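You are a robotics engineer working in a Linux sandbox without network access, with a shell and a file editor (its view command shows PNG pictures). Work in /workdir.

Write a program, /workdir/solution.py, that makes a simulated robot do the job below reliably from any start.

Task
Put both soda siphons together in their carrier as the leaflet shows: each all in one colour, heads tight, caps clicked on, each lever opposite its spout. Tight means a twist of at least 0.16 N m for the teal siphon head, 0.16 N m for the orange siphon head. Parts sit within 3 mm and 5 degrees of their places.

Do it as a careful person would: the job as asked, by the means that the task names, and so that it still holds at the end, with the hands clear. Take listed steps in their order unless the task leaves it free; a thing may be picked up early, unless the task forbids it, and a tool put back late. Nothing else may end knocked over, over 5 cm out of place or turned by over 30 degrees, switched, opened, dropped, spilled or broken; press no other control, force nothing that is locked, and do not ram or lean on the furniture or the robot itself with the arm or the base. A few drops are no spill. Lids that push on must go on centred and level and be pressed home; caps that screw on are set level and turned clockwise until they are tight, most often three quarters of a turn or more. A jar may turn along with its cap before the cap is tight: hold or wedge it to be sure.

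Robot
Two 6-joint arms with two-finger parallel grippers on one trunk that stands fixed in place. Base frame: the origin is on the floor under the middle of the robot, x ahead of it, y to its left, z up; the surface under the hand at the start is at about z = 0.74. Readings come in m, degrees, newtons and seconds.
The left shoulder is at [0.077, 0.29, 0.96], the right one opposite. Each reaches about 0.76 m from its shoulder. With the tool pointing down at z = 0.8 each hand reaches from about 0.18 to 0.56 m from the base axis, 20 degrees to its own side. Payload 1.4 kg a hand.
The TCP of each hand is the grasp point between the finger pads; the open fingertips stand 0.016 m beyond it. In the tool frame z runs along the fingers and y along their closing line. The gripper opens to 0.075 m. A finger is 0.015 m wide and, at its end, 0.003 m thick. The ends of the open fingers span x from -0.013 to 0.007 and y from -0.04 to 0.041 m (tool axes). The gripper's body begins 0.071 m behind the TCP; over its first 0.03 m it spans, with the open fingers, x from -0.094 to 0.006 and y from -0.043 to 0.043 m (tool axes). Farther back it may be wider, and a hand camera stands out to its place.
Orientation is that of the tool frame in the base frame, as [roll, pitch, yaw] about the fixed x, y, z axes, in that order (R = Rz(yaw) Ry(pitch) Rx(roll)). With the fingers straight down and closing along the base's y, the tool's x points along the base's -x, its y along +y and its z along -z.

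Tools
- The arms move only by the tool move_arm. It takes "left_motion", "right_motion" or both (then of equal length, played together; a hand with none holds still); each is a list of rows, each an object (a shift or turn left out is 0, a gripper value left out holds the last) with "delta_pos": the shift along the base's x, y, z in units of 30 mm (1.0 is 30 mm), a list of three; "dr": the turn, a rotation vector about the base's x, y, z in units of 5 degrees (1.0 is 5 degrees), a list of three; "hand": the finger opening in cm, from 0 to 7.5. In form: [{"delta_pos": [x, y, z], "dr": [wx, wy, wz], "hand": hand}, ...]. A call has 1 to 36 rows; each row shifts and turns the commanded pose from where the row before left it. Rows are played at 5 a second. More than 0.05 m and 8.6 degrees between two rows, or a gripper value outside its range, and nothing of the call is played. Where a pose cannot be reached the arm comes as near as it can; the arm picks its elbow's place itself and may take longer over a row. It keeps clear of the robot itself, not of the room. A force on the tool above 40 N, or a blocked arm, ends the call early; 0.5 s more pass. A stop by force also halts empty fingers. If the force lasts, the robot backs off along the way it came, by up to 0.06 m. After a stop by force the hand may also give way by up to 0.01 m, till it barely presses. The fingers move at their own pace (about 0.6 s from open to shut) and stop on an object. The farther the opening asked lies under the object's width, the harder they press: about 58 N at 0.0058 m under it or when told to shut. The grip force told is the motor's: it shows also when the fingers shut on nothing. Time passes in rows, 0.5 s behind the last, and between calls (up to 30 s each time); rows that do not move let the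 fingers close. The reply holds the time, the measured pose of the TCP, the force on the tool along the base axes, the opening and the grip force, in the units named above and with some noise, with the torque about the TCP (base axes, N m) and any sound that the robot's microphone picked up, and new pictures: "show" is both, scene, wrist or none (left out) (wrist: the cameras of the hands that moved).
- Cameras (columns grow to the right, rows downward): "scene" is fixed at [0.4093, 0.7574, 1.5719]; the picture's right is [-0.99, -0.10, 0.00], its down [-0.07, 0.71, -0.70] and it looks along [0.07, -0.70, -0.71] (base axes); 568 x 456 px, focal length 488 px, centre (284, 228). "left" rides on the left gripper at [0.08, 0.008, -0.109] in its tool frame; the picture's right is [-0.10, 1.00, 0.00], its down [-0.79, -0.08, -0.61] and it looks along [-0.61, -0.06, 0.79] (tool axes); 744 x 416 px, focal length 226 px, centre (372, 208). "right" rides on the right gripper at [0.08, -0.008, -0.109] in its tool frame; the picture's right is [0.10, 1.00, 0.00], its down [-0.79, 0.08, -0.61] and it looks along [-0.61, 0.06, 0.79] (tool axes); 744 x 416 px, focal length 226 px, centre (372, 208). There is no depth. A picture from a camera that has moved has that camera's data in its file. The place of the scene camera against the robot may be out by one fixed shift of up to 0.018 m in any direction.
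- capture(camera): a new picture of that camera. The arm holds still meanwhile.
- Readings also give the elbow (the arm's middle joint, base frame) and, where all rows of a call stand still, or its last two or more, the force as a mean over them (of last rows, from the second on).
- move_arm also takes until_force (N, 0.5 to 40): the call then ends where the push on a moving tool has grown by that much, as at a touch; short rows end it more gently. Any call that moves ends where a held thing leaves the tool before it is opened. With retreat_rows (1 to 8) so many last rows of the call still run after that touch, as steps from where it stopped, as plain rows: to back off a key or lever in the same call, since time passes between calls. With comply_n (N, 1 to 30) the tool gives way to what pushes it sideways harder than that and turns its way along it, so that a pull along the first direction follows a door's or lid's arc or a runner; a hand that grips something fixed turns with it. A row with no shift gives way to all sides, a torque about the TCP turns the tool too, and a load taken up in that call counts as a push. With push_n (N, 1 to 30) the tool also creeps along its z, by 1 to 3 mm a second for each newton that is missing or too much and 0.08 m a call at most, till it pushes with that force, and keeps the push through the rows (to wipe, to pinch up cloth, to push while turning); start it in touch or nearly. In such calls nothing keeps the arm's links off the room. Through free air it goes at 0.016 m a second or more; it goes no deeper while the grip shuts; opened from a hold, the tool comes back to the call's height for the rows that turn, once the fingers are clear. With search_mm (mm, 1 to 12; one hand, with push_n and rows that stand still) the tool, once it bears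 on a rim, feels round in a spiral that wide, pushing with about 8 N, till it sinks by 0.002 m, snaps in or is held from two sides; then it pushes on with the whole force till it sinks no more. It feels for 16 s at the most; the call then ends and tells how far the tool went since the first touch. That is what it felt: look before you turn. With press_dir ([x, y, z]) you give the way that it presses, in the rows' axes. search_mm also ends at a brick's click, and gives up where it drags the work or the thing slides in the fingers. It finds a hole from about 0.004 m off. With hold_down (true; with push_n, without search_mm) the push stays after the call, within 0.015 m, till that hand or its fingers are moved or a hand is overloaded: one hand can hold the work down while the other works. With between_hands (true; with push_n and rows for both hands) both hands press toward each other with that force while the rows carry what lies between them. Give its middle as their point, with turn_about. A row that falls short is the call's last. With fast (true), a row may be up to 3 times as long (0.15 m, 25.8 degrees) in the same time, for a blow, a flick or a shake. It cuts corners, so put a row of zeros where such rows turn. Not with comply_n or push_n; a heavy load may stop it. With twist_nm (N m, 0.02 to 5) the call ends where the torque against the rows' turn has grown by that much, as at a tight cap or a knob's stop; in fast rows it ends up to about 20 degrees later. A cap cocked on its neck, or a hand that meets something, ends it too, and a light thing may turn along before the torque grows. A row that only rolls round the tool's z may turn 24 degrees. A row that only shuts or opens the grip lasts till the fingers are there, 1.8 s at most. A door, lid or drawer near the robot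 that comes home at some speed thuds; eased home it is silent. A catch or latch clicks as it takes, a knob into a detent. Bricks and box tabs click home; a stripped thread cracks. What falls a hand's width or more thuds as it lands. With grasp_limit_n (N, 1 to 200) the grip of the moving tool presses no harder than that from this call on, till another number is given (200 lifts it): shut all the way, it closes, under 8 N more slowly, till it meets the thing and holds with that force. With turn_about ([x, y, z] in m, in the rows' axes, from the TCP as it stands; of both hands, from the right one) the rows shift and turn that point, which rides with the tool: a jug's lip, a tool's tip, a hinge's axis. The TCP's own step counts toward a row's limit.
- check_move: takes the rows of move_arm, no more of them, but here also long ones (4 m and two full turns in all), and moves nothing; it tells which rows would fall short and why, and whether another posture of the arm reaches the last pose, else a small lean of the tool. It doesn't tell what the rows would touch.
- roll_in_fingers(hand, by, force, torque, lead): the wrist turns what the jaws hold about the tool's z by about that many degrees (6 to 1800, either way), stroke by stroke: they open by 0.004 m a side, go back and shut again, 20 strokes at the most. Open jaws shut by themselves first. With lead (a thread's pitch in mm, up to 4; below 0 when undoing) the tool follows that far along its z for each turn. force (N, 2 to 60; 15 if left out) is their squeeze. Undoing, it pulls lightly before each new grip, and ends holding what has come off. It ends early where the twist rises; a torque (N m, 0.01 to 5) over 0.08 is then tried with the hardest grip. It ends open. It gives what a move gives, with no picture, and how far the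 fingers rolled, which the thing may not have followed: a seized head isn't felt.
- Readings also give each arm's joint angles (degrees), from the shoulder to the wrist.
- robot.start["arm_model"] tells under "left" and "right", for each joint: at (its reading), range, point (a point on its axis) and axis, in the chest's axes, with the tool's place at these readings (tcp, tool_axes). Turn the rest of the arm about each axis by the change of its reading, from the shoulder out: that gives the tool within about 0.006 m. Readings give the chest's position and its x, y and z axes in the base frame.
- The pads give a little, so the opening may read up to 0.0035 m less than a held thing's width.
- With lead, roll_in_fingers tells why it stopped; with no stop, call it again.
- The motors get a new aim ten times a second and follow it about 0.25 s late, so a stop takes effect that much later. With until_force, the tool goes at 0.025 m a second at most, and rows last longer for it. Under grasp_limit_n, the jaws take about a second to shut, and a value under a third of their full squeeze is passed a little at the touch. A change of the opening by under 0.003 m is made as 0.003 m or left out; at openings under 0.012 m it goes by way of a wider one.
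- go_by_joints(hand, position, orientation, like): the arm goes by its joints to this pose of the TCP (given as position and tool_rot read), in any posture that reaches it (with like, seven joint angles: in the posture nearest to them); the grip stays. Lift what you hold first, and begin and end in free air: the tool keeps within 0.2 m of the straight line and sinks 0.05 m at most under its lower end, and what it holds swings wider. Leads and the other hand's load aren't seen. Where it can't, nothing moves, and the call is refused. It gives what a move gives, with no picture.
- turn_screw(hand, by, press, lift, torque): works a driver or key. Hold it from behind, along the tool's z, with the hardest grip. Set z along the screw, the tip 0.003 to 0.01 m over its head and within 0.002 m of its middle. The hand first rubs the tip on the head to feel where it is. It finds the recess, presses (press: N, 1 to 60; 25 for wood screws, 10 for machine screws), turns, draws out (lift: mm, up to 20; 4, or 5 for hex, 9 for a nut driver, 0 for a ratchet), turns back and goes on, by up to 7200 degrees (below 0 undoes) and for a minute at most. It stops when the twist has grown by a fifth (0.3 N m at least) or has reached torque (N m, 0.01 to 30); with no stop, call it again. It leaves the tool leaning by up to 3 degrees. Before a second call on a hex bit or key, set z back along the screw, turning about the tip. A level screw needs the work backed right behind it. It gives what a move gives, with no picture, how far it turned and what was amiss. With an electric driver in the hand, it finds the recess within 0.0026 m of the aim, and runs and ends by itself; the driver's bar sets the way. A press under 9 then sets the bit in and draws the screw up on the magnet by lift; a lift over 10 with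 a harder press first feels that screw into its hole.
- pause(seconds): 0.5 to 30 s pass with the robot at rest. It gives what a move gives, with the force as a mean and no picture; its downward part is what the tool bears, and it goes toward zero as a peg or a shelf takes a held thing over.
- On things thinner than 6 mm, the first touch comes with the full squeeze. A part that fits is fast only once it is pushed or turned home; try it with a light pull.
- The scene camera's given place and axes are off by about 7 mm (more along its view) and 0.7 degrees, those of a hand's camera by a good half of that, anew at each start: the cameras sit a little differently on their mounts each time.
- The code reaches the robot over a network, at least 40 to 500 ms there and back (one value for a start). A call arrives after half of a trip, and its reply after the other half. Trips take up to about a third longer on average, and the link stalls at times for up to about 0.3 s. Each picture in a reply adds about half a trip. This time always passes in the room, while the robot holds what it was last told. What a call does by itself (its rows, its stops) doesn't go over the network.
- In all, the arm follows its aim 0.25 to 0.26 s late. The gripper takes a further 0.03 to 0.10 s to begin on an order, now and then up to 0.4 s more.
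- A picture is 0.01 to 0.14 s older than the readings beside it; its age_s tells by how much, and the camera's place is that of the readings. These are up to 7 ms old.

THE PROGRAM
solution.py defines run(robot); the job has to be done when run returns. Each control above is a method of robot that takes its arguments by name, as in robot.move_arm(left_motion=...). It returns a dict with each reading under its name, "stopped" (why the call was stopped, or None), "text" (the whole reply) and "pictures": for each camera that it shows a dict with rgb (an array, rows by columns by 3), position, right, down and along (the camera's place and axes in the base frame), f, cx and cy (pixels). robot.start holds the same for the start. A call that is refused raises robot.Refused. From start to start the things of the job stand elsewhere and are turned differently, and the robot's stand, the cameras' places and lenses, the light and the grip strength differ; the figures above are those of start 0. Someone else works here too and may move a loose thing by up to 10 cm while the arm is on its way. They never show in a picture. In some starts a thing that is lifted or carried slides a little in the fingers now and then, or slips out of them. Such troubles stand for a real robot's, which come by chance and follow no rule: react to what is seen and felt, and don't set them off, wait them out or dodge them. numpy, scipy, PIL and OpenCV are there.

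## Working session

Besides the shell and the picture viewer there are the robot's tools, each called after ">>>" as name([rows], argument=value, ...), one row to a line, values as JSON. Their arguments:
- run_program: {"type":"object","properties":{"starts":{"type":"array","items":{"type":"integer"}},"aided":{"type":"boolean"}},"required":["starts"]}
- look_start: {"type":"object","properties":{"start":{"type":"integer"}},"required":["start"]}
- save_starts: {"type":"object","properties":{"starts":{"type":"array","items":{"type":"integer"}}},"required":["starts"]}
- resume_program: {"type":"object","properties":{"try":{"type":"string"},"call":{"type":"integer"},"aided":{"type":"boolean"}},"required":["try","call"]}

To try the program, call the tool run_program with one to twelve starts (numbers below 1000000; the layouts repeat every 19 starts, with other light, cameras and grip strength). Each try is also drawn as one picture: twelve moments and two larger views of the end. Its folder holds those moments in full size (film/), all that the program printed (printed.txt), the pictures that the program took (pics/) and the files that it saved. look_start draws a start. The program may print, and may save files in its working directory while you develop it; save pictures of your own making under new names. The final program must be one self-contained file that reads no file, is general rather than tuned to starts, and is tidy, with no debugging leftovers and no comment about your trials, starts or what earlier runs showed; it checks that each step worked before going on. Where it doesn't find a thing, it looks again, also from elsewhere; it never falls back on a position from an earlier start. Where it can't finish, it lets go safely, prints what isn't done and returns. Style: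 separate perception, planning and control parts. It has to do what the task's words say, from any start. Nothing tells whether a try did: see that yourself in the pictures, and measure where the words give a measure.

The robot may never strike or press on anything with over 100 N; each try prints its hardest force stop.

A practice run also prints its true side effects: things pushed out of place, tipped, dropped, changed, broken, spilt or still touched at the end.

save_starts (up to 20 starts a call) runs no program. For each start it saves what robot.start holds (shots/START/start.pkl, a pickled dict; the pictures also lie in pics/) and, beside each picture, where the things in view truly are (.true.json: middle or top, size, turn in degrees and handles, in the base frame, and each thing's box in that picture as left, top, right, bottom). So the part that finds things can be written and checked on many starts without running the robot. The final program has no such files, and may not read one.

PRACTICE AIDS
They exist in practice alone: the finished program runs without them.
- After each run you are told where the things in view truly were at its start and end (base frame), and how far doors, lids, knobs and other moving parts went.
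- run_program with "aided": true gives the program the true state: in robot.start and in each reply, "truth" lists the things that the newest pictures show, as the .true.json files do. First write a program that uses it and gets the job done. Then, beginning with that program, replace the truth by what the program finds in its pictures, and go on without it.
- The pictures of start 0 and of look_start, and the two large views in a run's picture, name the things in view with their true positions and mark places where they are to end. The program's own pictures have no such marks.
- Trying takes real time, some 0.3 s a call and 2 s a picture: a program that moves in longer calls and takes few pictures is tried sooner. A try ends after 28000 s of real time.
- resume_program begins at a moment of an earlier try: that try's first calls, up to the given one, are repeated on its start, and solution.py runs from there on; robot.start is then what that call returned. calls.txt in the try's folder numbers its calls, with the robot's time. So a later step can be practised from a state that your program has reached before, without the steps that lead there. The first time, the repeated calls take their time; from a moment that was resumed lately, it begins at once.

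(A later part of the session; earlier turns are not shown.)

View /workdir/start0/pics/000_scene.png

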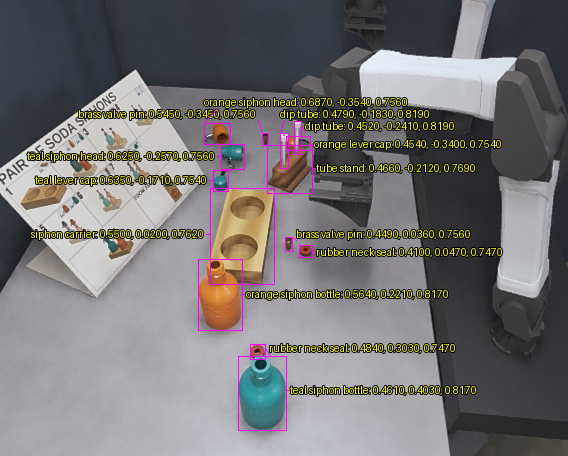

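```bash
cd /workdir && cut -c1-230 runs/009_start0/log.txt | head -150
```

```text
   0    0.0 survey 
   0    0.0   look scene cam 0.0mm 0.00deg 
   0    0.0   find wood carrier 0.61 [ 0.58 -0.01  0.74]
   0    0.0   find teal bottle 0.62 [0.48 0.39 0.74]
   0    0.0   find orange bottle 0.56 [0.59 0.2  0.74]
   0    0.0   find brown stand 0.56 [ 0.5  -0.25  0.74]
   0    0.0   look left cam 3.8mm 3.33deg wcarrier:233/0.7^18.4 tbottle:297/1.0^35.6 obottle:56/1.0^27.0 bstand:228/1.0^13.9 wtube:141/0.8^13.4 wtube:160/0.8^13.8
   0    0.0   look right cam 12.7mm 4.20deg wcarrier:350/0.8^16.5 obottle:210/0.8^22.3 bstand:105/1.0^18.7
   1    4.0   run left 5 rows miss [ 0.   0.1  0.2 -0.4 -0.  -0.1] [ 0.9 -0.2 -1.4 -0.0 -0.1 -0.0]
   2    4.0   look left cam 2.6mm 0.12deg wcarrier:357/0.6^1.8 tbottle:359/0.8^1.7 obottle:131/0.7^1.6 bstand:205/0.9^2.0 wtube:118/0.7^2.0 wtube:124/0.9^2.1
   3    7.0   run left 7 rows miss [-0.1  0.3 -0.7  0.3 -0.1  0.1] [ 1.1 -1.4  1.3 -0.1 -0.1 -0.1]
   4    7.0   look left cam 0.3mm 0.28deg wcarrier:619/0.7 obottle:256/0.5 bstand:342/0.8^2.0 wtube:170/0.8^1.7 wtube:191/0.9^2.1
   5   12.3   run left 19 rows miss [-0.   0.2  0.7 -0.2 -0.  -0.2] [-1.6 -0.7 -4.9 -0.1  0.6 -0.2]
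   6   12.3   look left cam 2.8mm 1.21deg wcarrier:309/0.9^9.5 tbottle:268/0.9^5.5 obottle:379/0.8^6.1
   7   15.4   run left 8 rows miss [-0.1 -0.2  0.   0.4  0.1  0.2] [-1.9 -0.9  0.9  0.0  0.3  0.2]
   8   15.4   look left cam 1.7mm 0.24deg wcarrier:572/0.7^3.0 tbottle:153/1.0^2.1 obottle:233/0.9^2.6 bstand:93/0.9^3.4
   8   15.4   park left
   9   19.7     run left 14 rows miss [ 0.  -0.4 -0.   0.1 -0.2  0.1] [-0.8 -0.9  1.7 -0.1 -0.3 -0.0]
  10   22.8   run right 8 rows miss [-0.   0.4 -0.4 -0.1 -0.1  0.1] [ 1.8 -1.2 -0.7 -0.1  0.0  0.1]
  11   22.8   look right cam 8.0mm 0.53deg wcarrier:534/0.7^6.6 obottle:40/1.0^5.6 bstand:250/1.0^7.6 wtube:153/0.8^7.1 wtube:147/0.8^7.4
  12   25.9   run right 8 rows miss [-0.1  0.   0.2 -0.1  0.   0.2] [-0.4 -0.7 -1.2 -0.0  0.1  0.0]
  13   25.9   look right cam 0.6mm 0.19deg wcarrier:264/0.8^2.0 wtube:82/0.9^1.3
  14   30.9   run right 18 rows miss [ 0.1  0.2 -0.5  0.5 -0.1 -0.4] [-0.5  1.0  0.6 -0.0  0.2 -0.2]
  15   30.9   look right cam 2.0mm 0.45deg wcarrier:678/0.8^3.7 tbottle:132/0.9^6.3 obottle:179/0.7^4.9 bstand:80/1.0^2.5 wtube:180/0.8^2.4
  16   33.9   run right 7 rows miss [ 0.1 -0.   0.7 -0.2  0.2  0.1] [-2.1 -0.0 -2.9 -0.1  0.5  0.2]
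  17   33.9   look right cam 1.2mm 0.15deg wcarrier:325/0.6^1.6 tbottle:216/0.9^1.7 obottle:159/0.7^1.7 bstand:267/1.0^1.3 wtube:126/0.9^1.3 wtube:142/0.9^1.2
  17   33.9   park right
  18   40.6     run right 26 rows miss [ 0.2 -0.5 -0.   0.3 -0.4 -0.1] [-1.9  0.7  1.9 -0.3 -0.1 -0.2]
  19   40.6   look scene cam 0.2mm 0.00deg wcarrier:331/0.9 tbottle:181/0.9 obottle:162/0.9 bstand:140/0.9 wtube:78/0.9 wtube:75/1.0
  19   40.6   find teal head 0.62 [ 0.61 -0.27  0.76]
  19   40.6   find orange head 0.62 [ 0.68 -0.33  0.76]
  19   40.6   find teal cap 0.63 [ 0.64 -0.15  0.74]
  19   40.6   find orange cap 0.39 [ 0.48 -0.34  0.74]
  19   40.6   find red seal 0.71 [0.41 0.05 0.74]
  19   40.6   find red seal 0.61 [0.48 0.31 0.74]
  19   40.6   find brass pin 0.31 [0.45 0.04 0.74]
  19   40.6   find brass pin 0.20 [ 0.55 -0.34  0.74]
  19   40.6 insert STEP teal bottle
  19   40.6   take teal bottle left lean 52 at [0.46 0.41 0.74] q [ 16.   8. 138. -20.  -2.   2.]
  20   51.3     run left 17 rows miss [-0.1  0.2 -0.3  0.5  0.   0.2] [-0.2 -0.5 -1.2 -0.2  0.4  0.1]
  21   51.3     look left cam 2.6mm 0.30deg wcarrier:125/0.8^1.9 tbottle:370/0.6^3.6 obottle:355/0.9^2.7
  21   51.3     trim 0 calls [ 2.1 -0.1  5.2  0.5 -0.8 -0.2] -> [ 2.1 -0.1  5.2  0.5 -0.8 -0.2] True
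  22   54.0     run left 6 rows miss [ 0.2  0.4 -0.3  0.2 -0.1  0.3] [ 0.3  1.0 -1.5 -0.3  0.2  0.3]
  23   54.0     look left cam 1.6mm 0.18deg wcarrier:138/0.7^1.7 tbottle:446/0.7^1.9 obottle:431/0.7^1.8 rseal:122/1.0^1.8
  24   55.2     pulse [ 0.    0.15  0.    0.23 -0.15 -0.11] -> [-0.03  0.33 -0.04  0.33 -0.1  -0.  ]
  25   56.2     pulse [ 0.   -0.15  0.    0.    0.   -0.08] -> [-0.   -0.52  0.04 -0.02  0.03 -0.12]
  26   57.2     pulse [0.  0.4 0.  0.  0.  0. ] -> [ 0.05  0.92 -0.02 -0.01 -0.02 -0.  ]
  27   58.2     pulse [ 0.   -0.43  0.   -0.13 -0.09  0.  ] -> [ 0.13 -0.79  0.02 -0.17 -0.26  0.  ]
  28   59.2     pulse [0.   0.3  0.   0.17 0.   0.  ] -> [ 0.03  0.55 -0.02  0.08 -0.02 -0.02]
  29   60.3     pulse [ 0.   -0.21  0.    0.    0.    0.11] -> [ 0.03 -0.06 -0.02  0.02 -0.    0.16]
  29   60.3     trim 6 calls [-0.9 -0.7 -1.8  0.4 -0.3 -0.2] -> [ 0.0 -0.3  1.0  0.8 -0.8 -0.1] True
  30   62.2     fingers (0, 40) 29.2
  31   64.8     run left 7 rows miss [-0.   0.2  0.2  0.4  0.1  0. ] [-2.4 -0.7 -4.0 -0.2  0.8  0.0]
  32   64.8     look left cam 1.4mm 0.11deg wcarrier:155/0.8^2.0 tbottle:365/0.6 obottle:381/0.8^1.8
  34   74.5   run left 36 rows miss [-0.3  0.  -0.  -0.2  0.3  0.1] [-0.1 -2.1  0.5  0.0 -0.2 -0.0]
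  35   74.5   look left cam 1.2mm 0.27deg wcarrier:237/1.0^2.5 tbottle:259/0.9 bstand:81/1.0^2.5 thead:201/0.7^3.2 ohead:104/1.0^3.8 tcap:64/0.8^3.0 bpin:122/0.8^3.3 MISSED:orange bottle
  35   74.5   watch right
  37   84.3     run right 34 rows miss [ 0.  -0.2  0.3 -0.1 -0.1  0.1] [-0.7 -0.5  0.1 -0.0 -0.1 -0.0]
  37   84.3   watching True from [-115.21 -200.81   59.26]
  38   86.1   run left 3 rows miss [ 0.1 -0.1 -0.1  0.7  0.1 -0.2] [-1.2  2.0 -1.0  0.5  0.5  0.1]
  39   86.1   look left cam 0.9mm 0.16deg wcarrier:272/1.0^1.7 tbottle:272/0.8 bstand:81/0.9^1.9 MISSED:orange bottle
  40   86.1   look right cam 3.0mm 0.37deg wcarrier:621/0.9^3.2 obottle:58/0.8^3.5 rseal:149/1.0^3.2 rseal:72/0.8^3.7 bpin:168/0.8^3.2 MISSED:teal bottle
  40   86.1   OFFSET [-2.4  3.0 46.0  0.4  0.2 -0.0] +- [0.8 0.3 0.3 0.2 0.5 0.2]
  40   86.1   enter 
  41   88.3     pulse [ 0.    0.65 -0.18 -0.58 -0.37  0.6 ] -> [ 0.03  0.98 -0.48 -0.2  -0.31  0.69]
  42   89.3     pulse [ 0.   -0.08  0.   -0.18 -0.25  0.  ] -> [ 0.02 -0.01 -0.01 -0.22 -0.29 -0.  ]
  42   89.3     trim 2 calls [-2.6 -4.7  2.4  0.4 -0.0  0.1] -> [ 0.2 -0.1 -0.5 -0.2 -0.3 -0.1] True
  43   89.3     look left cam 0.8mm 0.21deg wcarrier:271/1.0^1.6 tbottle:367/0.6 bstand:72/1.0^1.9 tcap:27/0.9^2.1 MISSED:orange bottle
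  44   89.3     look right cam 0.2mm 0.04deg wcarrier:623/0.9 tbottle:212/0.6^2.9 obottle:63/0.8 rseal:150/1.0 rseal:72/0.8 bpin:164/0.8
  44   89.3     OFFSET [ 0.8 -3.3 41.7 -4.1 -0.3 -0.0] +- [0.7 1.6 0.3 0.8 0.4 0.2]
  45   91.3     pulse [ 0.    0.    0.   -0.2   0.   -1.33] -> [ 0.    0.02 -0.04  0.02 -0.03 -1.61]
  46   92.3     pulse [-0.16  0.    0.   -0.21  0.   -0.42] -> [-0.16  0.01 -0.03  0.   -0.01 -0.39]
  47   93.3     pulse [ 0.    0.    0.   -0.18  0.   -0.08] -> [-0.06 -0.05  0.06 -0.17  0.03 -0.07]
  48   94.3     pulse [ 0.    0.    0.    0.    0.   -0.15] -> [ 0.03  0.01 -0.01 -0.    0.01 -0.17]
  49   95.3     pulse [0.   0.   0.   0.   0.   0.12] -> [ 0.01  0.01  0.   -0.01 -0.01  0.08]
  50   96.3     pulse [0.   0.   0.   0.   0.   0.08] -> [ 0.03  0.01 -0.   -0.01 -0.03  0.02]
  51   97.3     pulse [ 0.    0.    0.    0.   -0.09  0.  ] -> [ 0.01  0.   -0.01 -0.   -0.06 -0.  ]
  52   98.3     pulse [0.   0.   0.   0.   0.   0.06] -> [ 0.02 -0.01  0.01  0.   -0.04  0.04]
  53   99.3     pulse [0.   0.   0.   0.   0.   0.05] -> [-0.06 -0.    0.    0.    0.06  0.05]
  54  100.3     pulse [ 0.   0.   0.   0.   0.  -0.1] -> [ 0.   -0.    0.    0.   -0.02 -0.19]
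  55  101.3     pulse [0.   0.   0.   0.   0.   0.02] -> [ 0.01  0.01 -0.01 -0.01  0.    0.05]
  56  102.3     pulse [0.   0.   0.   0.   0.   0.01] -> [-0.03 -0.01  0.01  0.   -0.01  0.04]
  57  103.3     pulse [ 0.    0.    0.    0.    0.   -0.13] -> [-0.02  0.   -0.01  0.    0.03 -0.18]
  58  104.3     pulse [ 0.    0.    0.    0.    0.   -0.01] -> [ 0.02  0.    0.01 -0.   -0.03 -0.04]
  59  105.3     pulse [0.   0.   0.   0.   0.   0.03] -> [ 0.03 -0.    0.   -0.   -0.01  0.07]
  60  106.3     pulse [0.   0.   0.   0.   0.   0.07] -> [-0.03 -0.01 -0.    0.   -0.    0.09]
  60  106.3     trim 16 calls [-1.6  2.9 -0.7 -3.6 -1.6 -1.3] -> [-0.3 -0.1  0.3 -1.6 -0.9 -2.4] False
  61  106.3     look left cam 0.6mm 0.09deg wcarrier:304/0.9^1.0 tbottle:334/0.6^2.7 bstand:92/1.0^1.1 tcap:30/0.9^1.3 MISSED:orange bottle
  62  106.3     look right cam 0.1mm 0.03deg wcarrier:628/0.9 obottle:61/0.8 rseal:150/0.9 rseal:72/0.8 bpin:164/0.8 MISSED:teal bottle
  62  106.3     OFFSET [-1.0  1.0 42.3 -0.3  0.9  0.0] +- [0.9 0.4 0.3 0.2 0.5 0.1]
  63  108.4     pulse [ 0.    0.08  0.   -0.36 -0.14  0.17] -> [ 0.05  0.01  0.03 -0.32 -0.14  0.05]
  64  109.4     pulse [0.   0.   0.   0.   0.   0.29] -> [-0.03 -0.   -0.01  0.03  0.03  0.22]
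  64  109.4     trim 2 calls [-1.2 -1.8 -0.7  0.2 -0.9 -0.1] -> [-0.5 -0.3  0.4 -0.2 -0.8 -0.1] True
  65  109.4     look left cam 0.2mm 0.07deg wcarrier:285/0.9 tbottle:311/0.7 bstand:82/0.9 tcap:27/0.9 MISSED:orange bottle
  66  109.4     look right cam 0.1mm 0.02deg wcarrier:617/0.9 obottle:61/0.8 rseal:148/0.9 rseal:72/0.8 bpin:164/0.8 MISSED:teal bottle
  66  109.4     OFFSET [ 0.5  0.0 42.7 -0.4  0.9  0.0] +- [0.9 0.3 0.3 0.2 0.5 0.1]
  67  111.3     pulse [0.   0.32 0.   0.   0.   0.  ] -> [-0.04  0.23  0.01 -0.01 -0.03 -0.03]
  68  112.3     pulse [0.   0.32 0.   0.   0.   0.  ] -> [ 0.07  0.09 -0.   -0.04 -0.04  0.02]
  69  113.3     pulse [0.   0.32 0.   0.   0.   0.  ] -> [ 0.07  0.32 -0.01 -0.01  0.   -0.02]
  70  114.3     pulse [0.   0.32 0.   0.   0.   0.  ] -> [ 0.01  0.39 -0.01  0.   -0.02  0.01]
  71  115.3     pulse [0.   0.09 0.   0.   0.   0.  ] -> [-0.03  0.02 -0.   -0.01  0.    0.01]
  72  116.3     pulse [0.   0.08 0.   0.   0.   0.  ] -> [-0.   -0.   -0.03  0.04  0.   -0.  ]
  73  117.3     pulse [0.   0.09 0.   0.   0.   0.  ] -> [-0.01  0.05  0.01 -0.01 -0.03 -0.03]
  73  117.3   entered True [-2.3  0.1 33.3 -0.5  1.9  0.0]
  74  117.3   look left cam 0.1mm 0.05deg wcarrier:402/0.9 tbottle:288/0.8 bstand:125/1.0 MISSED:orange bottle
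  75  117.3   look right cam 0.4mm 0.03deg wcarrier:614/0.8 obottle:66/0.8 rseal:145/1.0 rseal:70/0.8 bpin:162/0.9 MISSED:teal bottle
  75  117.3   OFFSET [-1.9  0.5 33.2 -0.2  1.8  0.0] +- [0.9 0.3 0.3 0.2 0.6 0.1]
  76  121.2   run left 8 rows miss [ 0.1 -0.6 -0.7  1.1 -0.2  0. ] [ 1.2  0.2  6.6 -0.2 -0.1 -0.0]
  77  121.2   look left cam 0.3mm 0.11deg wcarrier:568/0.9 tbottle:261/0.7 bstand:186/1.0 thead:56/0.7 tcap:40/0.9 bpin:84/0.8^1.0 MISSED:orange bottle
  78  121.2   look right cam 0.0mm 0.01deg wcarrier:614/0.8 obottle:92/0.9 rseal:145/1.0 rseal:70/0.8 bpin:162/0.8 MISSED:teal bottle
  78  121.2   OFFSET [ 0.9  0.3  6.9 -0.0  0.0  0.0] +- [0.9 0.3 0.2 0.2 0.5 0.1]
  79  123.3   fingers (0.045200000000000004,) 45.2
  80  125.5   run left 5 rows miss [ 0.   0.7 -0.4 -0.2 -0.   0. ] [ 1.7 -0.9 -3.2  0.0  0.2  0.0]
  81  125.5   look left cam 0.7mm 0.06deg wcarrier:157/1.0 tbottle:366/0.5 bstand:33/1.0 tcap:34/1.0 MISSED:orange bottle
  82  125.5   look right cam 0.0mm 0.01deg wcarrier:537/0.8 tbottle:131/0.6^10.7 obottle:94/0.8 rseal:145/1.0 rseal:70/0.8 bpin:162/0.9
  82  125.5   OFFSET [ 0.8 -2.4  3.4  5.0  1.4 -0.1] +- [2.6 4.9 0.6 2.8 1.3 0.1]
  82  125.5 insert STEP orange bottle
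  82  125.5   take orange bottle left lean 52 at [0.56 0.23 0.74] q [-11.  25. 113. -13.   7.   9.]
  83  130.8     run left 14 rows miss [ 0.  -0.1 -0.  -0.2 -0.1  0.1] [ 0.7 -0.2  1.8 -0.2 -0.3  0.0]
  84  130.8     look left cam 0.7mm 0.09deg wcarrier:103/0.9 obottle:345/0.7 tcap:30/0.9 MISSED:teal bottle
  84  130.8     trim 0 calls [-0.5 -0.4 -2.5  0.2  0.5 -0.0] -> [-0.5 -0.4 -2.5  0.2  0.5 -0.0] True
  85  133.6     run left 6 rows miss [ 0.2  0.  -0.5  0.1 -0.2 -0. ] [ 2.3  0.6  2.5 -0.2 -0.3 -0.0]
  86  133.6     look left cam 0.6mm 0.12deg wcarrier:285/0.8 obottle:448/0.8 MISSED:teal bottle
  87  135.0     pulse [ 0.    0.43  0.23  0.29 -0.11  0.1 ] -> [ 0.13  0.33  0.64  0.03 -0.09  0.2 ]
  88  136.0     pulse [ 0.    0.    0.   -0.34 -0.34  0.14] -> [ 0.02 -0.01  0.01 -0.6  -0.34  0.02]
  89  137.0     pulse [ 0.    0.    0.    0.19 -0.13  0.  ] -> [-0.02 -0.02  0.    0.29  0.04  0.  ]
  89  137.0     trim 3 calls [-2.6  0.1 -6.4  0.1  0.3 -0.0] -> [ 0.7 -0.5 -0.2  0.4 -0.4  0.0] True
  90  138.8     fingers (0, 40) 29.6
  91  141.4     run left 7 rows miss [-0.2  0.6  0.1  0.1  0.2  0. ] [-1.3 -0.7 -5.9  0.2  0.8 -0.0]
  92  141.4     look left cam 0.6mm 0.05deg wcarrier:130/0.9 obottle:230/0.6 tcap:40/1.0 MISSED:teal bottle
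  92  141.4   park right
  94  150.6     run right 34 rows miss [-0.2 -0.7  0.3 -0.1  0.2  0. ] [-1.7  0.5  1.9 -0.1 -0.6 -0.0]
  95  158.7   run left 32 rows miss [-0.3 -0.3  0.3  0.5  0.  -0.4] [-3.9 -1.0 -1.0  0.6  0.2 -0.5]
  96  158.7   look left cam 1.1mm 0.24deg obottle:237/1.0 bstand:193/0.9^1.1 wtube:322/0.9^1.1 wtube:316/1.0^1.2 thead:181/0.8^1.6 ohead:92/0.9^2.1 ocap:38/1.0^1.4 bpin:88/0.8^1.6 MISSED:teal bottle
  96  158.7   watch right
  97  167.4     run right 30 rows miss [-0.   0.1  0.4 -0.4 -0.1  0.2] [-1.2 -0.7 -2.4 -0.1  0.0  0.0]
  97  167.4   watching True from [-154.76 -172.79   57.93]
  98  169.2   run left 3 rows miss [ 0.   0.1 -0.2  0.8  0.2  0.1] [-0.7  1.4 -1.6  0.4  0.5  0.2]
  99  169.2   look left cam 0.3mm 0.13deg wcarrier:49/1.0 obottle:333/0.8 bstand:190/1.0 wtube:320/1.0 wtube:211/0.9^1.0 thead:180/0.7^1.1 ohead:99/0.9^1.2 ocap:40/1.0^1.2 bpin:92/0.8^1.2 MISSED:teal bottle
 100  169.2   look right cam 1.5mm 0.20deg wcarrier:456/0.8^2.3 tbottle:113/0.6^2.2 wtube:384/0.9^1.7 rseal:106/0.8^1.8 rseal:50/0.7^2.1 bpin:106/0.9^1.9 MISSED:orange bottle
 100  169.2   OFFSET [-2.1  1.7 45.8  0.3  0.0 -0.0] +- [0.5 0.4 0.2 0.2 0.3 0.2]
 100  169.2   enter 
 101  171.9     pulse [ 0.    0.58 -0.18 -0.6  -0.17  0.32] -> [ 0.    0.6  -0.21 -0.49 -0.19  0.37]
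 102  172.9     pulse [ 0.    0.    0.   -0.16  0.    0.  ] -> [-0.03 -0.   -0.   -0.03  0.11 -0.05]
 102  172.9     trim 2 calls [-2.5 -3.6  2.4  0.3  0.1  0.1] -> [-0.6 -0.7  0.1 -0.1  0.0  0.1] True
 103  172.9     look left cam 0.4mm 0.06deg wcarrier:59/1.0 obottle:350/0.8 bstand:204/1.0 wtube:326/0.9 wtube:219/1.0 thead:179/0.7 ohead:86/0.9 ocap:41/1.0 bpin:88/0.8 MISSED:teal bottle
 104  172.9     look right cam 0.1mm 0.00deg wcarrier:450/0.8 tbottle:116/0.6^1.8 wtube:391/0.9 rseal:106/0.8 rseal:50/0.7 bpin:106/0.9 MISSED:orange bottle
 104  172.9     OFFSET [ 1.0  0.1 42.9 -0.0 -0.4 -0.0] +- [0.5 0.4 0.2 0.2 0.3 0.2]
 105  174.9     pulse [0.   0.29 0.   0.   0.   0.  ] -> [ 0.04  0.26  0.01  0.02 -0.03 -0.01]
 106  175.9     pulse [0.   0.29 0.   0.   0.   0.  ] -> [ 0.01  0.14 -0.04 -0.03 -0.01  0.01]
```

```bash
cd /workdir && cut -c1-210 runs/023_start0/log.txt | head -130
```

```text
 395  741.1 RESUMED 022_start0 395 snapshot of 391 [array([ 0.2, -0. , -0.1, -0. , -0. , -0.1]), array([-0.1, -0. ,  0.1, -0.1, -0. ,  0. ])]
 396  741.1 look left cam 0.3mm 0.04deg tbottle:199/94^6.4 obottle:332/98 thead:363/99^5.9
 397  744.9 run left 6 rows miss [ 0.1 -0.1 -0.   0.2  0.1 -0. ] [ 0.1  1.0  0.8  0.0 -0.0  0.1]
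 398  744.9 look left cam 0.9mm 0.07deg obottle:243/85^1.2 thead:274/98^1.0
 398  744.9 TRUTH teal siphon bottle [0.55, 0.083, 0.829] yaw 156.0 tilt 0 [0.752, 0.907] {}
 398  744.9 TRUTH teal siphon head [0.551, 0.067, 0.925] yaw 6.0 tilt 0 [0.897, 0.953] {}
 398  744.9 insert STEP brass pin
 398  744.9   take brass pin left lean 38 at [0.45 0.04 0.74] q [-35.  34. 115. -10.   1.   7.]
 399  751.6     run left 23 rows miss [-0.  -0.3  1.1 -0.1 -0.3 -0.2] [-5.4  2.5 -3.6  0.3  0.6 -0.4]
 400  751.6     look left cam 1.6mm 0.36deg wcarrier:471/99^2.2 tbottle:56/99^2.0 bstand:302/99^2.0 wtube:168/99^2.1 ohead:51/99^3.4 bpin:141/86^1.7
 401  753.2     trim 1 calls [ 4.7 -3.6  1.4 -0.4 -0.6  0.5] -> [-0.3 -0.1 -2.0  0.5  0.5  0.2] True
 402  755.5     run left 5 rows miss [ 0.2 -0.3  1.2 -1.   0.1 -0.3] [-1.6  3.9 -1.5  0.1 -0.3  0.1]
 403  755.5     look left cam 1.3mm 0.24deg wcarrier:445/98^1.4 bstand:229/98^1.4 wtube:192/99^1.3 ohead:28/99^2.0 bpin:153/87^1.3
 405  757.8     trim 2 calls [ 2.2 -4.0 -2.8 -0.3  0.2 -0.1] -> [ 0.1 -0.2 -0.3  0.8  0.6  0.2] True
 406  759.4     fingers (0, 25) 14.8
 407  761.6     run left 5 rows miss [-0.1  0.3  0.2 -0.4  0.1  0.1] [-0.6  0.1 -2.4  0.1  0.0  0.1]
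 408  761.6     look left cam 0.8mm 0.23deg wcarrier:553/99 tbottle:67/99 bstand:309/98 wtube:170/99^1.0 ohead:93/98^1.8 bpin:116/97^1.5
 410  772.8   run left 43 rows miss [ 0.   0.1 -0.1  0.3 -0.4 -0.1] [-0.9 -0.9 -0.5 -0.2  0.3 -0.3]
 411  772.8   look left cam 1.3mm 0.09deg wcarrier:186/99^1.4 tbottle:89/85^1.5 obottle:232/99^1.8 bstand:308/98^1.5 wtube:184/99^1.5 thead:313/97^1.6 ohead:120/99^2.2 ocap:38/99^1.8 bpin:114/99 bpin:62/98^2.8
 411  772.8   watch right
 412  780.1     run right 27 rows miss [ 0.1 -0.   0.6 -0.8 -0.1 -0.1] [ 0.1  0.6 -2.0  0.1 -0.1 -0.1]
 412  780.1   watching True from [-114.68 -198.9    57.63]
 413  781.9   run left 3 rows miss [-0.1 -0.1  0.6 -0.3 -0.3 -0.1] [-1.5 -1.1 -2.8 -0.0  0.3 -0.3]
 414  781.9   look left cam 0.6mm 0.06deg wcarrier:268/98 tbottle:135/85 obottle:220/99 bstand:377/97^1.1 wtube:189/99^1.1 thead:287/97 ohead:116/99^1.3 ocap:34/99^1.2 bpin:117/99 bpin:62/98^1.3
 415  781.9   look right cam 0.8mm 0.11deg tbottle:92/65 thead:233/86 bpin:80/99^3.5
 415  781.9   OFFSET [-3.1  4.5 29.0 12.1 -1.6  0.2] +- [1.7 3.2 1.0 2.1 1.4 0.3]
 415  781.9   enter 
 431  799.1     trim 16 calls [-3.4 -4.5  2.8 12.2  0.9  0.2] -> [-0.1 -0.0 -0.3  9.3 -0.3  5.3] False
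 432  799.1     look left cam 0.6mm 0.11deg wcarrier:221/98^1.1 tbottle:132/86^1.1 obottle:265/99^1.2 bstand:268/99^1.2 wtube:215/99^1.2 thead:298/96^1.1 ohead:115/99^1.7 ocap:45/99^1.3 bpin:123/98^1.5 bpin:70/
 433  799.1     look right cam 0.3mm 0.06deg tbottle:92/65 thead:214/76 bpin:88/97
 433  799.1     OFFSET [-2.9 -4.4 25.5  1.2  3.9 -0.0] +- [0.2 0.2 0.2 0.5 0.5 0.2]
 449  816.4     trim 16 calls [-2.2  4.7 -0.4  0.6 -4.1 -0.1] -> [ 0.5 -0.1  1.3  0.4 -3.9  1.5] False
 450  816.4     look left cam 0.7mm 0.10deg wcarrier:196/98^1.2 tbottle:129/86^1.2 obottle:222/99^1.2 bstand:250/99^1.3 wtube:230/99^1.3 thead:300/96^1.1 ohead:124/99^1.7 ocap:52/99^1.4 bpin:124/98 bpin:70/98^1
 451  816.4     look right cam 0.2mm 0.04deg thead:221/76 bpin:87/98 MISSED:teal bottle
 451  816.4     OFFSET [ 0.1 -1.3 27.5  0.2  3.5 -0.0] +- [0.2 0.2 0.2 0.4 0.5 0.2]
 467  833.6     trim 16 calls [ 0.3  1.2  1.5 -0.4 -3.4 -0.1] -> [-1.1 -0.5  0.6 -0.3 -3.3 -0.5] False
 468  833.6     look left cam 0.4mm 0.07deg wcarrier:210/99 tbottle:113/86 obottle:237/99 bstand:256/99 wtube:220/99 thead:296/97 ohead:119/99 ocap:51/99 bpin:122/98 bpin:72/97
 469  833.6     look right cam 0.3mm 0.01deg tbottle:84/64 thead:218/87 bpin:92/97
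 469  833.6     OFFSET [-1.0 -0.3 26.7 -0.4  2.9  0.0] +- [0.2 0.2 0.2 0.3 0.4 0.2]
 485  851.0     trim 16 calls [-1.0  0.4  0.7 -0.9 -2.8 -0.1] -> [-0.3 -0.0 -0.2 -1.3 -3.1  0.7] False
 486  851.0     look left cam 0.3mm 0.07deg wcarrier:198/99 tbottle:138/86 obottle:254/99 bstand:246/99 wtube:228/99 thead:297/96 ohead:123/99 ocap:52/99 bpin:122/98 bpin:70/97
 487  851.0     look right cam 0.1mm 0.02deg tbottle:82/65 thead:218/86 bpin:94/97
 487  851.0     OFFSET [-0.4 -0.5 25.6 -0.9  3.3  0.0] +- [0.2 0.2 0.2 0.3 0.4 0.1]
 503  868.4     trim 16 calls [-0.3  0.5 -0.4 -1.5 -3.1 -0.1] -> [ 0.3 -0.3  0.6 -1.8 -3.3  0.6] False
 504  868.4     look left cam 0.3mm 0.14deg wcarrier:184/99 tbottle:134/85 obottle:265/99 bstand:235/99 wtube:212/99^1.0 thead:293/97 ohead:124/99^1.5 ocap:51/99^1.2 bpin:120/98 bpin:70/97^1.3
 505  868.4     look right cam 0.1mm 0.02deg tbottle:82/64 thead:222/76 bpin:87/98
 505  868.4     OFFSET [-0.1 -0.4 26.8 -1.3  3.4  0.0] +- [0.2 0.2 0.2 0.3 0.5 0.1]
 509  873.4   entered True [ 0.2  0.4 14.9 -0.5  4.4  0.0]
 510  873.4   look left cam 0.3mm 0.11deg wcarrier:259/99 tbottle:147/87 obottle:231/99 bstand:265/99^1.0 wtube:207/99^1.0 thead:294/97 ohead:125/99^1.2 ocap:49/99^1.2 bpin:81/99 bpin:70/97^1.2
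 511  873.4   look right cam 0.1mm 0.02deg thead:218/76 bpin:57/97 MISSED:teal bottle
 511  873.4   OFFSET [-0.1 -0.1 14.9 -0.5  4.7  0.0] +- [0.2 0.2 0.2 0.3 0.5 0.1]
 512  876.3   run left 5 rows miss [ 0.   0.  -0.3 -0.6  0.1  0.1] [ 3.2 -1.0  3.3 -0.3 -0.8  0.1]
 513  876.3   look left cam 0.5mm 0.10deg wcarrier:217/99 tbottle:153/94 obottle:312/99 bstand:216/99 wtube:46/99 thead:289/97^1.7 ohead:121/99 ocap:44/99 bpin:46/98 bpin:81/97
 514  876.3   look right cam 0.1mm 0.04deg thead:214/76 MISSED:teal bottle
 514  876.3   OFFSET [ 1.4 -0.4  2.3 -1.6 -1.2 -0.0] +- [0.5 0.3 0.2 0.4 0.7 0.2]
 515  878.4   fingers (0.0308,) 30.4
 516  880.5   run left 5 rows miss [-0.1  0.3 -0.2 -0.1  0.   0. ] [ 0.7 -1.4 -1.4  0.0  0.0 -0.1]
 517  880.5   look left cam 0.4mm 0.04deg wcarrier:78/99 tbottle:81/75 obottle:249/99 bstand:162/99 wtube:126/99 thead:279/95 ohead:133/99 ocap:58/88 bpin:52/99^2.1 bpin:80/97
 518  880.5   look right cam 0.1mm 0.01deg tbottle:82/54 thead:206/76^1.4 bpin:36/99^1.8
 518  880.5   OFFSET [ -1.6  -3.8   1.1 -11.3   6.7   0.7] +- [2.3 3.6 1.2 4.4 3.3 0.7]
 518  880.5 TRUTH teal siphon bottle [0.55, 0.083, 0.829] yaw 156.0 tilt 0 [0.752, 0.907] {}
 518  880.5 TRUTH brass valve pin [0.55, 0.083, 0.949] yaw 111.0 tilt 0 [0.933, 0.965] {}
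 518  880.5 TRUTH brass valve pin [0.545, -0.345, 0.756] yaw 4.0 tilt 0 [0.74, 0.772] {}
 518  880.5 TRUTH teal siphon head [0.551, 0.067, 0.925] yaw 6.0 tilt 0 [0.897, 0.953] {}
 518  880.5 MARK pin in
 518  880.5 take teal cap right lean 38 at [ 0.64 -0.15  0.74] q [ 8. 73. 43. 38. 28. 38.]
 519  889.6   run right 30 rows miss [ 0.1 -0.2 -0.6  0.7 -0.2  0.2] [ 0.9 -0.1  4.8 -0.2 -0.3  0.1]
 520  889.6   look right cam 0.5mm 0.14deg wcarrier:627/96 obottle:192/74 tcap:167/98
 520  889.6   trim 0 calls [-1.6 -0.4 -4.7  0.2  0.1  0.4] -> [-1.6 -0.4 -4.7  0.2  0.1  0.4] True
 521  892.2   run right 5 rows miss [ 0.2  0.3 -0.9  0.8 -0.1 -0.1] [-0.3  1.7  0.8 -0.1  0.2  0.1]
 522  892.2   look right cam 0.4mm 0.10deg wcarrier:548/95 obottle:119/75 tcap:163/87
 528  898.9   trim 6 calls [ 0.1 -1.2 -4.4  0.1 -0.2  0.0] -> [ 0.8  0.1  0.3  0.9 -0.5  0.1] True
 529  900.5   fingers (0, 25) 33.6
 530  902.7   run right 5 rows miss [ 0.   1.3 -0.4  0.1  0.  -0. ] [ -2.4  -0.2 -10.8  -0.1   1.0   0.0]
 531  902.7   look right cam 0.6mm 0.09deg wcarrier:589/96 obottle:202/74 bstand:122/99 tcap:126/98
 531  902.7 set_down teal cap right lean 36 at [0.43 0.1  0.74] q [ 51.  59.  70.  29. -26. -48.]
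 531  902.7   park left
 532  910.8     run left 30 rows miss [-0.1 -0.2 -0.1 -0.   0.6  0.3] [-0.8  1.1  1.4  0.4 -0.1  0.6]
 534  922.3   run right 46 rows miss [ 0.3 -0.3  1.2 -1.1 -0.5 -0.1] [-2.2 -0.0 -2.6 -0.2 -0.5  0.1]
 535  922.3   look right cam 1.3mm 0.21deg wcarrier:438/99^1.8 tbottle:52/99^1.9 obottle:150/98^1.8 bstand:254/99^1.5 ohead:137/99^2.3 tcap:129/99
 536  924.8   run right 5 rows miss [ 0.1 -0.   0.6 -0.5  0.1  0.1] [-1.7  0.1 -2.0  0.1  0.1  0.2]
 537  924.8   look right cam 0.5mm 0.16deg wcarrier:388/99 tbottle:29/99 obottle:118/99 bstand:169/99 ohead:142/99^1.1 tcap:130/99
 538  926.0   trim 1 calls [ 1.4  0.2 -4.0 -0.1  0.1 -0.1] -> [ 2.0  0.8  0.3 -0.4 -0.3 -0.2] True
 539  927.0   fingers (0.0496,) 49.6
 540  929.2   run right 5 rows miss [ 0.1  0.6  0.2 -0.5  0.  -0. ] [-0.9 -0.0 -6.3 -0.2  0.2  0.1]
 541  929.2   look right cam 0.6mm 0.07deg wcarrier:525/99^1.2 tbottle:46/99^1.2 obottle:140/99^1.2 bstand:270/99^1.0 ohead:142/99^1.2 tcap:163/99
 541  929.2 take teal cap left lean 45 at [0.42 0.1  0.74] q [-42.  44. 101.  29.  43.  88.]
 541  929.2   park right
 543  940.5     run right 45 rows miss [-0.2 -0.4  0.2 -0.3  0.7  0.2] [ 0.1  0.6  1.3  0.1 -0.6  0.3]
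 545  949.4   run left 35 rows miss [-0.   0.2 -0.1 -0.8  0.1  0.1] [ 2.4 -1.9 -0.8 -0.4 -0.6  0.1]
 546  949.4   look left cam 1.4mm 0.26deg wcarrier:723/96^1.3 obottle:391/86^1.2 tcap:164/76^1.5
 547  950.9   trim 1 calls [-2.1  3.8  1.0  0.7  0.4  0.6] -> [ 1.7 -1.7  1.8 -0.5 -0.5  0.5] True
 548  952.9   run left 4 rows miss [ 0.1 -0.1  0.5 -0.5 -0.  -0. ] [-0.4  0.9 -0.9 -0.1 -0.1  0.0]
 549  952.9   look left cam 0.2mm 0.29deg wcarrier:348/94^3.0 obottle:127/86^6.3 tcap:159/65
 552  956.5   trim 3 calls [-0.1 -1.1 -2.7 -0.1 -0.0  0.0] -> [ 0.6 -0.5 -0.2  0.3 -0.1 -0.1] True
 553  958.1   fingers (0, 25) 32.8
 554  960.3   run left 5 rows miss [-0.1  0.4 -0.1  0.5 -0.   0.1] [-2.0  0.7 -2.2  0.4  0.5 -0.0]
 555  960.3   look left cam 0.5mm 0.05deg wcarrier:638/96^3.3 obottle:346/84^1.1 tcap:114/76^1.2 MISSED:teal bottle
 557  971.3 run left 35 rows miss [ 0.2  0.7 -0.8  0.6  0.4 -0.1] [ 2.1  2.7 -2.6  0.5  0.2  0.4]
 558  971.3 look left cam 1.8mm 0.50deg wcarrier:147/99^4.3 tbottle:95/98^4.6 obottle:113/98^4.5 bstand:195/98^4.5 wtube:108/99^4.4 thead:292/98^5.1 tcap:118/99 ocap:30/99^5.3 bpin:48/99^5.6 bpin:39/85^5.5
 558  971.3 watch right
 559  979.8   run right 31 rows miss [-0.2  0.3  0.4  0.2  0.5 -0.1] [-0.6 -1.3 -5.9 -0.3  0.8  0.1]
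 559  979.8 watching True from [-209.87  -95.5    55.89]
 560  981.3 run left 2 rows miss [ 0.1  0.7 -0.2  0.3  0.3  0. ] [ 0.7  1.8 -5.6  0.4  0.7  0.3]
 561  981.3 look left cam 1.4mm 0.16deg wcarrier:145/99^2.1 tbottle:123/98^2.2 obottle:149/99^1.8 bstand:186/99 wtube:111/98 thead:300/98^2.0 tcap:118/99 ocap:28/99 bpin:36/99^2.2 bpin:42/99^1.0
 562  981.3 look right cam 0.8mm 0.14deg obottle:51/99^1.0 thead:210/85^1.3 tcap:88/66^1.8 bpin:30/97^1.4 MISSED:teal bottle
 562  981.3 OFFSET [-1.2  1.9 21.6 -0.6  0.6  0.3] +- [0.2 0.2 0.2 0.2 0.3 0.3]
 562  981.3 MARK cap above
 563  984.0 run left 3 rows miss [ 0.1  0.5 -0.6  0.6  0.4  0.1] [ 0.8  1.7 -1.8  0.4  0.4  0.4]
 564  984.0 look left cam 0.2mm 0.09deg wcarrier:138/99 tbottle:143/98 obottle:138/98 bstand:181/99 wtube:110/99 thead:268/99 tcap:119/99 bpin:42/98^1.1
 565  984.0 look right cam 0.1mm 0.04deg obottle:51/99 thead:187/85 tcap:86/66 MISSED:teal bottle
 565  984.0 OFFSET [-1.7  0.7 12.9 -0.4  0.4  0.3] +- [0.2 0.2 0.2 0.2 0.3 0.3]
 565  984.0 MARK cap near
 565  984.0 enter 
 569  988.7   trim 4 calls [ 0.5 -1.8 -0.2  0.4 -0.5  0.3] -> [-0.0 -0.1 -0.2 -0.0 -0.2 -0.7] True
 570  988.7   look left cam 0.1mm 0.08deg wcarrier:142/99 tbottle:139/98 obottle:135/99 bstand:175/99 wtube:108/99 thead:272/99 tcap:119/99 ocap:26/99 bpin:44/97
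 571  988.7   look right cam 0.3mm 0.04deg tbottle:86/65 obottle:51/99 thead:184/86 tcap:88/65
 571  988.7   OFFSET [ 0.0 -0.1 12.7 -0.2  0.0 -0.9] +- [0.2 0.2 0.1 0.2 0.3 0.3]
 574  992.5 entered True [-0.9 -0.1  3.6 -1.2  0.4 -0.8]
 575  992.5 look left cam 0.5mm 0.06deg wcarrier:141/99 tbottle:160/99 obottle:116/99 bstand:169/99 wtube:110/99 thead:216/99 tcap:119/99 bpin:44/98
 576  992.5 look right cam 0.1mm 0.01deg obottle:50/98 thead:154/85 tcap:84/65 MISSED:teal bottle
 576  992.5 OFFSET [-0.4  0.1  3.7 -1.1  0.4 -0.9] +- [0.2 0.2 0.1 0.2 0.3 0.3]
 576  992.5 TRUTH teal siphon bottle [0.55, 0.083, 0.83] yaw 156.0 tilt 0 [0.752, 0.907] {}
 576  992.5 TRUTH teal siphon head [0.551, 0.067, 0.925] yaw 6.0 tilt 0 [0.897, 0.953] {}
 576  992.5 TRUTH teal lever cap [0.549, 0.098, 0.962] yaw 5.0 tilt 2 [0.947, 0.977] {}
 576  992.5 MARK cap entered
```

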